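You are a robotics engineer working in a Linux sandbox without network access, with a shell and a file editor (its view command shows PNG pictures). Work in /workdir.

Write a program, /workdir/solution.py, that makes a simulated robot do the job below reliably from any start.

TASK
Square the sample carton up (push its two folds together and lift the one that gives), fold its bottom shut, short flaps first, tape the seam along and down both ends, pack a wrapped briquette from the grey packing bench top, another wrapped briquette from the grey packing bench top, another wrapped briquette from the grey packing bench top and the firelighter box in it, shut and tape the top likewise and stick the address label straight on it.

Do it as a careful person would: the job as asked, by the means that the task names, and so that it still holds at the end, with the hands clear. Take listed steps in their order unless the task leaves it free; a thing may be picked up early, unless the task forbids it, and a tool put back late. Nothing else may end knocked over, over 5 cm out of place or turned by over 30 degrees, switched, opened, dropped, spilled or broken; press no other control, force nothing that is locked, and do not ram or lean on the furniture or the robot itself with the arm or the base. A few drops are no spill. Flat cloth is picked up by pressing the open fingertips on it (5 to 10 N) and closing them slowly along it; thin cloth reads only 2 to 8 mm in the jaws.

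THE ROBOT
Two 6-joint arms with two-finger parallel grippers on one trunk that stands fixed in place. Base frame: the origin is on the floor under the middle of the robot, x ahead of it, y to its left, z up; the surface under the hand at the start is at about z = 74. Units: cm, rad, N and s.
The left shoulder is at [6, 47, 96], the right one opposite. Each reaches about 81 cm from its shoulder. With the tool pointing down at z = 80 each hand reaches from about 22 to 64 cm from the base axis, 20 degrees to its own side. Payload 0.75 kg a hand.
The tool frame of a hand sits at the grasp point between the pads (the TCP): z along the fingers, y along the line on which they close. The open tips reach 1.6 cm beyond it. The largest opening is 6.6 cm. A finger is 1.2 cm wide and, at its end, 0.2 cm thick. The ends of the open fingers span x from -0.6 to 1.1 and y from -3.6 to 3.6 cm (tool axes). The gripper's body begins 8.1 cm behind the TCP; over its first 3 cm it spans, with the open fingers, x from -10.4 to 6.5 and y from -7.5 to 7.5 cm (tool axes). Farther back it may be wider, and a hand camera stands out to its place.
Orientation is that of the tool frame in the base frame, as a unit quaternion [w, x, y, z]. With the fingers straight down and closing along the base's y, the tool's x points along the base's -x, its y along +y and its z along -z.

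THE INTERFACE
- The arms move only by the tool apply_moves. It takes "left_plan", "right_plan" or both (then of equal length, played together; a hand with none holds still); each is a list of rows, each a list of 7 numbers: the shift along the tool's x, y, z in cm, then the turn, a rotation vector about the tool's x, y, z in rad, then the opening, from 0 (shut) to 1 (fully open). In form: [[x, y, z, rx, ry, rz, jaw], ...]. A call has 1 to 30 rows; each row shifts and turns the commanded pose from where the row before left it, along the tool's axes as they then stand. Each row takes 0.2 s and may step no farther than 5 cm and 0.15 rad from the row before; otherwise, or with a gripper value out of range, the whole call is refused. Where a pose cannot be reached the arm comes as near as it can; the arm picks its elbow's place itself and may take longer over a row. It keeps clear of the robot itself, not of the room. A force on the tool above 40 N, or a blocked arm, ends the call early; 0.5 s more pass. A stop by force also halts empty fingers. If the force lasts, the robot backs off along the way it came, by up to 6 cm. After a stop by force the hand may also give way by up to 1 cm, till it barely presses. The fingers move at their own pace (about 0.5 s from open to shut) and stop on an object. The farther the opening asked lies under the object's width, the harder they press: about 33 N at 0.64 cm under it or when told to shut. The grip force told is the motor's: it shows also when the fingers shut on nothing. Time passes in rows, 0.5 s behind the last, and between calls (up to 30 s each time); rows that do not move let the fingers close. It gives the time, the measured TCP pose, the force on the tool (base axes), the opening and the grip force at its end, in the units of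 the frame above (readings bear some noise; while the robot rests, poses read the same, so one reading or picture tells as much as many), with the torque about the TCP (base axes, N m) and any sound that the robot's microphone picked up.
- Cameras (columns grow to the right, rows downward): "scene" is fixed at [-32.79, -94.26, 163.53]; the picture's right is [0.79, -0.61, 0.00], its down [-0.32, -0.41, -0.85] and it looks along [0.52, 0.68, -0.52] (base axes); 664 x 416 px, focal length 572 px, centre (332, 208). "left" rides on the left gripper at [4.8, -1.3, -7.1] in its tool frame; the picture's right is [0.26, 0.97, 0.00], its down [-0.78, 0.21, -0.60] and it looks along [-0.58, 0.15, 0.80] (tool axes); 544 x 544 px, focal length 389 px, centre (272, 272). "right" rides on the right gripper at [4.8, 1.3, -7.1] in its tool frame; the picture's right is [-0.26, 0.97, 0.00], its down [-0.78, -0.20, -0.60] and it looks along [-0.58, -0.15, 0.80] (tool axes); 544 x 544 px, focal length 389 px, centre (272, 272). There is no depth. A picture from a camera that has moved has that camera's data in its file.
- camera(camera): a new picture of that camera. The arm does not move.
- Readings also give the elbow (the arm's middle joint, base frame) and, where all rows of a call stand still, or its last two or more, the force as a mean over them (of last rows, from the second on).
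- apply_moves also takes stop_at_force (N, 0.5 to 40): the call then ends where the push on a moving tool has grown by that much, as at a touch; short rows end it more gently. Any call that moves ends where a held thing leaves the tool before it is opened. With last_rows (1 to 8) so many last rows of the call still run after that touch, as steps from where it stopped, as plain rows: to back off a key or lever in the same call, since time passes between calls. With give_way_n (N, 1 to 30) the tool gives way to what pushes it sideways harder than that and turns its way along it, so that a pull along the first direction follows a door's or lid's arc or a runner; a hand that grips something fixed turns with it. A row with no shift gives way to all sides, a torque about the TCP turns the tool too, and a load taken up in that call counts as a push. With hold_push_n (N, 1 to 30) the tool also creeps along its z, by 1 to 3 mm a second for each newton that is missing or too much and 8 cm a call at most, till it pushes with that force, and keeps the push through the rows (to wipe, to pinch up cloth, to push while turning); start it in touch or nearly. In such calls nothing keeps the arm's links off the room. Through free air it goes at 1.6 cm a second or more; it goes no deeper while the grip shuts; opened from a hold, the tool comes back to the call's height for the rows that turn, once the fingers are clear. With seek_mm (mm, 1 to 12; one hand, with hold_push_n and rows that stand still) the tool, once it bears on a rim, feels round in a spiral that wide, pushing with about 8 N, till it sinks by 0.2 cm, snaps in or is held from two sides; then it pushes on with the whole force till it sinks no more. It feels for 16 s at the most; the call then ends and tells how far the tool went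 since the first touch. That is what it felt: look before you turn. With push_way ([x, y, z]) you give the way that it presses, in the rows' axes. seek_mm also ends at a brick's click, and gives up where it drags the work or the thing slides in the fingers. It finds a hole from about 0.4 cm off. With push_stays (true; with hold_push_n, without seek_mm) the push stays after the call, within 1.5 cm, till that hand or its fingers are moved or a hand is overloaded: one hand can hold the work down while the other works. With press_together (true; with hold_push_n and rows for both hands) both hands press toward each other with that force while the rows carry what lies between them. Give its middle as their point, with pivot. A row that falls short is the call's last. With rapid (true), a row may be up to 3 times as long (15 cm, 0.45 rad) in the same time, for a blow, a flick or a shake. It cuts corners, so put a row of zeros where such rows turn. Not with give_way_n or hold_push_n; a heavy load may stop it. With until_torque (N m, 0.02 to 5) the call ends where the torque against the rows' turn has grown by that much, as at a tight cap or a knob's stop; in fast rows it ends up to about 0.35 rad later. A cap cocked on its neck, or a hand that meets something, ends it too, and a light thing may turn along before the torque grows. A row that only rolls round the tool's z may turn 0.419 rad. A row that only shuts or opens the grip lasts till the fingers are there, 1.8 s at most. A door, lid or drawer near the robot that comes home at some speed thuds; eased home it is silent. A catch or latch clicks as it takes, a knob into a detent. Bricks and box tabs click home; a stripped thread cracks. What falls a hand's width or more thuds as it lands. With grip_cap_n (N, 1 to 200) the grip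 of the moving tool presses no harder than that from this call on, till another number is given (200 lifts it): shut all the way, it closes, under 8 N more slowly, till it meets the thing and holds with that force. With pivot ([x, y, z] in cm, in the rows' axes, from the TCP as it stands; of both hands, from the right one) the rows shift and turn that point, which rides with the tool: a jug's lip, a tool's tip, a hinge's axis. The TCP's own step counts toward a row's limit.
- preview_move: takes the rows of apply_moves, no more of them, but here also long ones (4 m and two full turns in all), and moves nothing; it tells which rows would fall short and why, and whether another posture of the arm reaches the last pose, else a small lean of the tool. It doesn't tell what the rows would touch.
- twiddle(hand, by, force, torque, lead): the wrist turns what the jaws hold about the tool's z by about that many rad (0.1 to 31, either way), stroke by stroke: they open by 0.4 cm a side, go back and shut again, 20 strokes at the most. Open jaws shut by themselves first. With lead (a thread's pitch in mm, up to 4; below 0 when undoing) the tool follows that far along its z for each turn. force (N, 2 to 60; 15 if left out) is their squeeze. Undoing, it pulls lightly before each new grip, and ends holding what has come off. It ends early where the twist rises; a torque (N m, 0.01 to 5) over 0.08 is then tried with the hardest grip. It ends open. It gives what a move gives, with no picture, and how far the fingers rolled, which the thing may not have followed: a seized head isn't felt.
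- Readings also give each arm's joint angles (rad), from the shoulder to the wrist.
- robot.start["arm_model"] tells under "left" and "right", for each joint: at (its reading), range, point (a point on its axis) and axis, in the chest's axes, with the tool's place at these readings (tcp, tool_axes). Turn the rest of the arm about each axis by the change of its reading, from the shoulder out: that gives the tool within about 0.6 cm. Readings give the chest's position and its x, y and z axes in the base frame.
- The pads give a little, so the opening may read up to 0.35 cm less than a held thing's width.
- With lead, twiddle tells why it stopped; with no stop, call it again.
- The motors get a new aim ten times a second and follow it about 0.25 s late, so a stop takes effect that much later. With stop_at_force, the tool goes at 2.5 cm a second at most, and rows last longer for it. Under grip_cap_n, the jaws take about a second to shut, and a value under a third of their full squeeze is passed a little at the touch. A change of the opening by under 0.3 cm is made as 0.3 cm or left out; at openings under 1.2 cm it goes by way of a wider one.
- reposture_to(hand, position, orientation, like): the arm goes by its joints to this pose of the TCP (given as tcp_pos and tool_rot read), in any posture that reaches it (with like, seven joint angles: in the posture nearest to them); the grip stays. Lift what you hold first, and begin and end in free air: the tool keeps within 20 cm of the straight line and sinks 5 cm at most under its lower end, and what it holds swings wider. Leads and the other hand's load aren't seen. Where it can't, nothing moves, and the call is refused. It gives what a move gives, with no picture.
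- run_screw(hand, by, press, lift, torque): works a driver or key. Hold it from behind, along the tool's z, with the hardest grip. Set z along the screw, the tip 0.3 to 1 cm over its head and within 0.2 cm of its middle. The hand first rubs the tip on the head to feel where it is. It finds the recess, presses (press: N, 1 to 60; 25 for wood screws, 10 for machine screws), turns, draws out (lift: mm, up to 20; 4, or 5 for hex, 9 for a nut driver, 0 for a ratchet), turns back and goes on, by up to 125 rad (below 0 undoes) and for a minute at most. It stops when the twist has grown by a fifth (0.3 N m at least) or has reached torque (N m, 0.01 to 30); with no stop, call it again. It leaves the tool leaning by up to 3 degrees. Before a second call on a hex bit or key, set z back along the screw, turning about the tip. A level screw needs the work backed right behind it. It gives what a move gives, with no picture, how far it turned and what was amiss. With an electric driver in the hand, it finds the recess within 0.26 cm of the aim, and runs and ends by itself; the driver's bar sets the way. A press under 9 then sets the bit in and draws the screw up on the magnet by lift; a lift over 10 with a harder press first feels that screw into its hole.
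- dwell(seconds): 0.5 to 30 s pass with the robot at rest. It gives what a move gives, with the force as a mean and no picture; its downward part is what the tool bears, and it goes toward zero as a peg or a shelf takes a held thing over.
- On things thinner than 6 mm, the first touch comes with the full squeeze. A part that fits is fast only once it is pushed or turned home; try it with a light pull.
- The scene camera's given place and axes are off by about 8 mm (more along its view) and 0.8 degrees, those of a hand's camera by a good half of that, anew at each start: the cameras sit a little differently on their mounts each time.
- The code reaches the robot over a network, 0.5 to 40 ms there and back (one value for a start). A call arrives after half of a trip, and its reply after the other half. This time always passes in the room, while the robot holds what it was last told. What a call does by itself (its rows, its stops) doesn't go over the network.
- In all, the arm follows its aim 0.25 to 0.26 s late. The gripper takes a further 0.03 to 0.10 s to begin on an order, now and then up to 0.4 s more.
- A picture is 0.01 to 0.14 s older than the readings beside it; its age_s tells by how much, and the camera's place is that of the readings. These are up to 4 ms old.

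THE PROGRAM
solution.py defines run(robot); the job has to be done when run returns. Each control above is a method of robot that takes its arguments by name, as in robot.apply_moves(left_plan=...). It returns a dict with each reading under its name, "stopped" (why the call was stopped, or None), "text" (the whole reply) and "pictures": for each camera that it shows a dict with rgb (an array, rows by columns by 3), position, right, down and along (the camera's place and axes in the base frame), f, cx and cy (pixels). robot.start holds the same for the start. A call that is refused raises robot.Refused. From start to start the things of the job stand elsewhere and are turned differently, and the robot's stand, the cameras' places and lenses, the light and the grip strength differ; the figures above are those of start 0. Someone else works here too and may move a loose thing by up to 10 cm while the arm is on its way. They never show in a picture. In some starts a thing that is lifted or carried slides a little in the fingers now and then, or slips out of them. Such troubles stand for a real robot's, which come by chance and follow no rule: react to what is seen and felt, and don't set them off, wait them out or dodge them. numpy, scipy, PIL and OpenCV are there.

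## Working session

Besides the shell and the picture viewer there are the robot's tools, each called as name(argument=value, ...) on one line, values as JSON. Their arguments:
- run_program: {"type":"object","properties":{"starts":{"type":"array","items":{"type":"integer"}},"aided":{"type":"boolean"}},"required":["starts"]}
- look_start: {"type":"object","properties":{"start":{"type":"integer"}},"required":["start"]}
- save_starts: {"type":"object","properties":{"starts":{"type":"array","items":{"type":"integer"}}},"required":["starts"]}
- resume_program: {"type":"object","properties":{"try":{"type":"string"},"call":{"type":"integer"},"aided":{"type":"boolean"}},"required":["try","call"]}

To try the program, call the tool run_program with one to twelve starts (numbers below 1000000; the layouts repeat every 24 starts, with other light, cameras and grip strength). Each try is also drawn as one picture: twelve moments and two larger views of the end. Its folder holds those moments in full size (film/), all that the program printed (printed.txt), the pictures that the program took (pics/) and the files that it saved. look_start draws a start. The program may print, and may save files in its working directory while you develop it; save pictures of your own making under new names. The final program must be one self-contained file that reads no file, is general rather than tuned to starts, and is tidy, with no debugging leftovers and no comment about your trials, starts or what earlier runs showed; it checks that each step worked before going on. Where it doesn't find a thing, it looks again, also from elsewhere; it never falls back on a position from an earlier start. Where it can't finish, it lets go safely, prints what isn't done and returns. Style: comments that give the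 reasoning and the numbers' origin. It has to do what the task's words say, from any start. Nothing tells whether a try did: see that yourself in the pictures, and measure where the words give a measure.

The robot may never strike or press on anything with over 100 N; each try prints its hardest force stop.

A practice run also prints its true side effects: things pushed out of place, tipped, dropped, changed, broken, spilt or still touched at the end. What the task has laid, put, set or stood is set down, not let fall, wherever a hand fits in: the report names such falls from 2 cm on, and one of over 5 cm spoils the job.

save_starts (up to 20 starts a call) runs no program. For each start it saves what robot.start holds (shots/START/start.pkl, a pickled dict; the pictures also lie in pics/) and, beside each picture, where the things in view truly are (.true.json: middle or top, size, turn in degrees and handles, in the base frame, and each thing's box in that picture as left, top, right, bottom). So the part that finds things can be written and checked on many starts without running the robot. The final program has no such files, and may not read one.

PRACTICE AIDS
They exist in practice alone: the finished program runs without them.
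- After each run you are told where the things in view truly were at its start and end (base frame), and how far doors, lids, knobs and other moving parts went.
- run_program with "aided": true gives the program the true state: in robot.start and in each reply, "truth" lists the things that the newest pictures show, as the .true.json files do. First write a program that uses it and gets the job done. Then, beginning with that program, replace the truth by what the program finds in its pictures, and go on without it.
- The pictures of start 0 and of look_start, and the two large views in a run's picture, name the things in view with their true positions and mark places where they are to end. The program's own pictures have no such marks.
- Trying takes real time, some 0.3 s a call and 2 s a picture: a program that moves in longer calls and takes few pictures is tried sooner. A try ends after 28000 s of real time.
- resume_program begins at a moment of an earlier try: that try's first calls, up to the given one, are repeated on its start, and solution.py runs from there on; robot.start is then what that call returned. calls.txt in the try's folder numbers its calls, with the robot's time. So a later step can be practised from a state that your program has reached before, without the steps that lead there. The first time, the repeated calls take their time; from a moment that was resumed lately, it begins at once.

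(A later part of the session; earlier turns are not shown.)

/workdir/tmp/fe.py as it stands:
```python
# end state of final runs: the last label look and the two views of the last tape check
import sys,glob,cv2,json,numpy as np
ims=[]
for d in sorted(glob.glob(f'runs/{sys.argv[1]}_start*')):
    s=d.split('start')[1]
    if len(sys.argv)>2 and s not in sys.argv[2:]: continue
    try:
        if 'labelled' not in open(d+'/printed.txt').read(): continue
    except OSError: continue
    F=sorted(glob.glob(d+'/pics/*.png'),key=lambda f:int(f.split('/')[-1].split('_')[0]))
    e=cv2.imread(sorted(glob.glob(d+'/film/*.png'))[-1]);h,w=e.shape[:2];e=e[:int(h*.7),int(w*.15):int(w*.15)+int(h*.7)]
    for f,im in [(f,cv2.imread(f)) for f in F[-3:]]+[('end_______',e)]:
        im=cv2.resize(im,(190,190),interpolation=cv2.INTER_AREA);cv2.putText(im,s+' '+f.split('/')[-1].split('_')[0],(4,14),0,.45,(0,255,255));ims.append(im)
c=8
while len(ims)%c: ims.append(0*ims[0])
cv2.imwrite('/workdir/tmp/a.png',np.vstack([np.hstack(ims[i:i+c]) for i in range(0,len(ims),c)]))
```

```bash
cd /workdir && cmp solution.py tmp/final_118.py && echo same && timeout 60 python3 tmp/fe.py 118; ls -la tmp/a.png
```

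```text
same
-rw-r--r-- 1 agent agent 2369859 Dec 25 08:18 tmp/a.png
```

View /workdir/tmp/a.png

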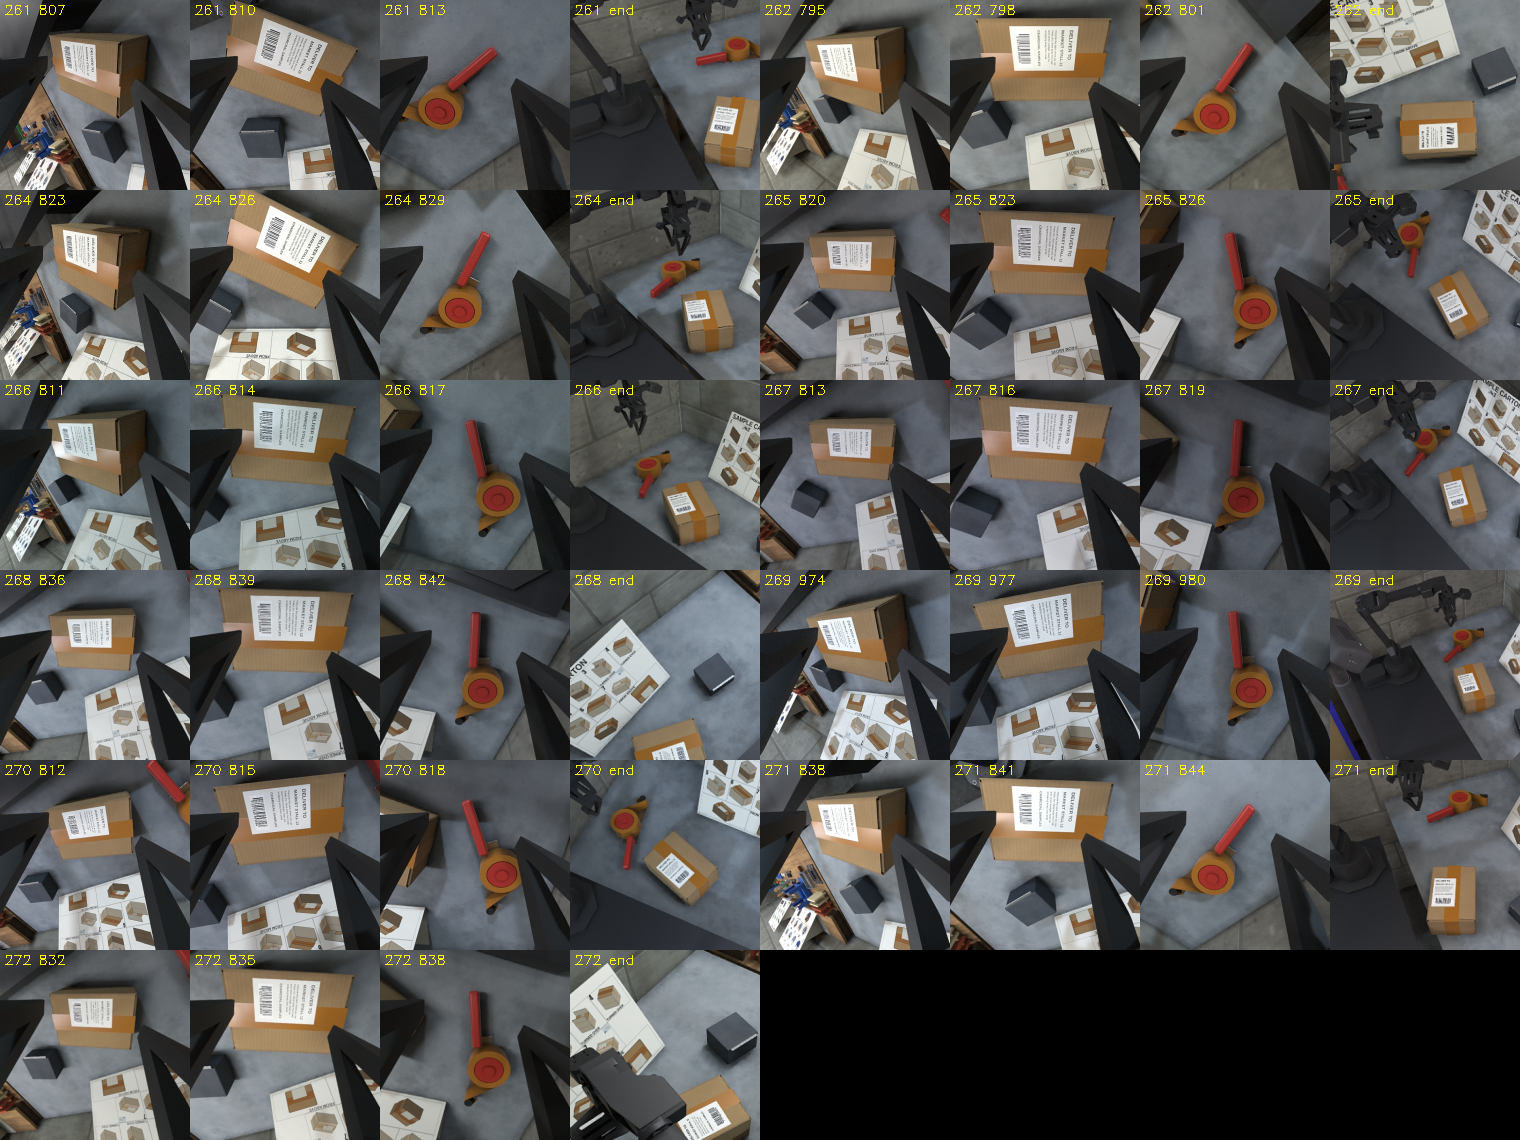

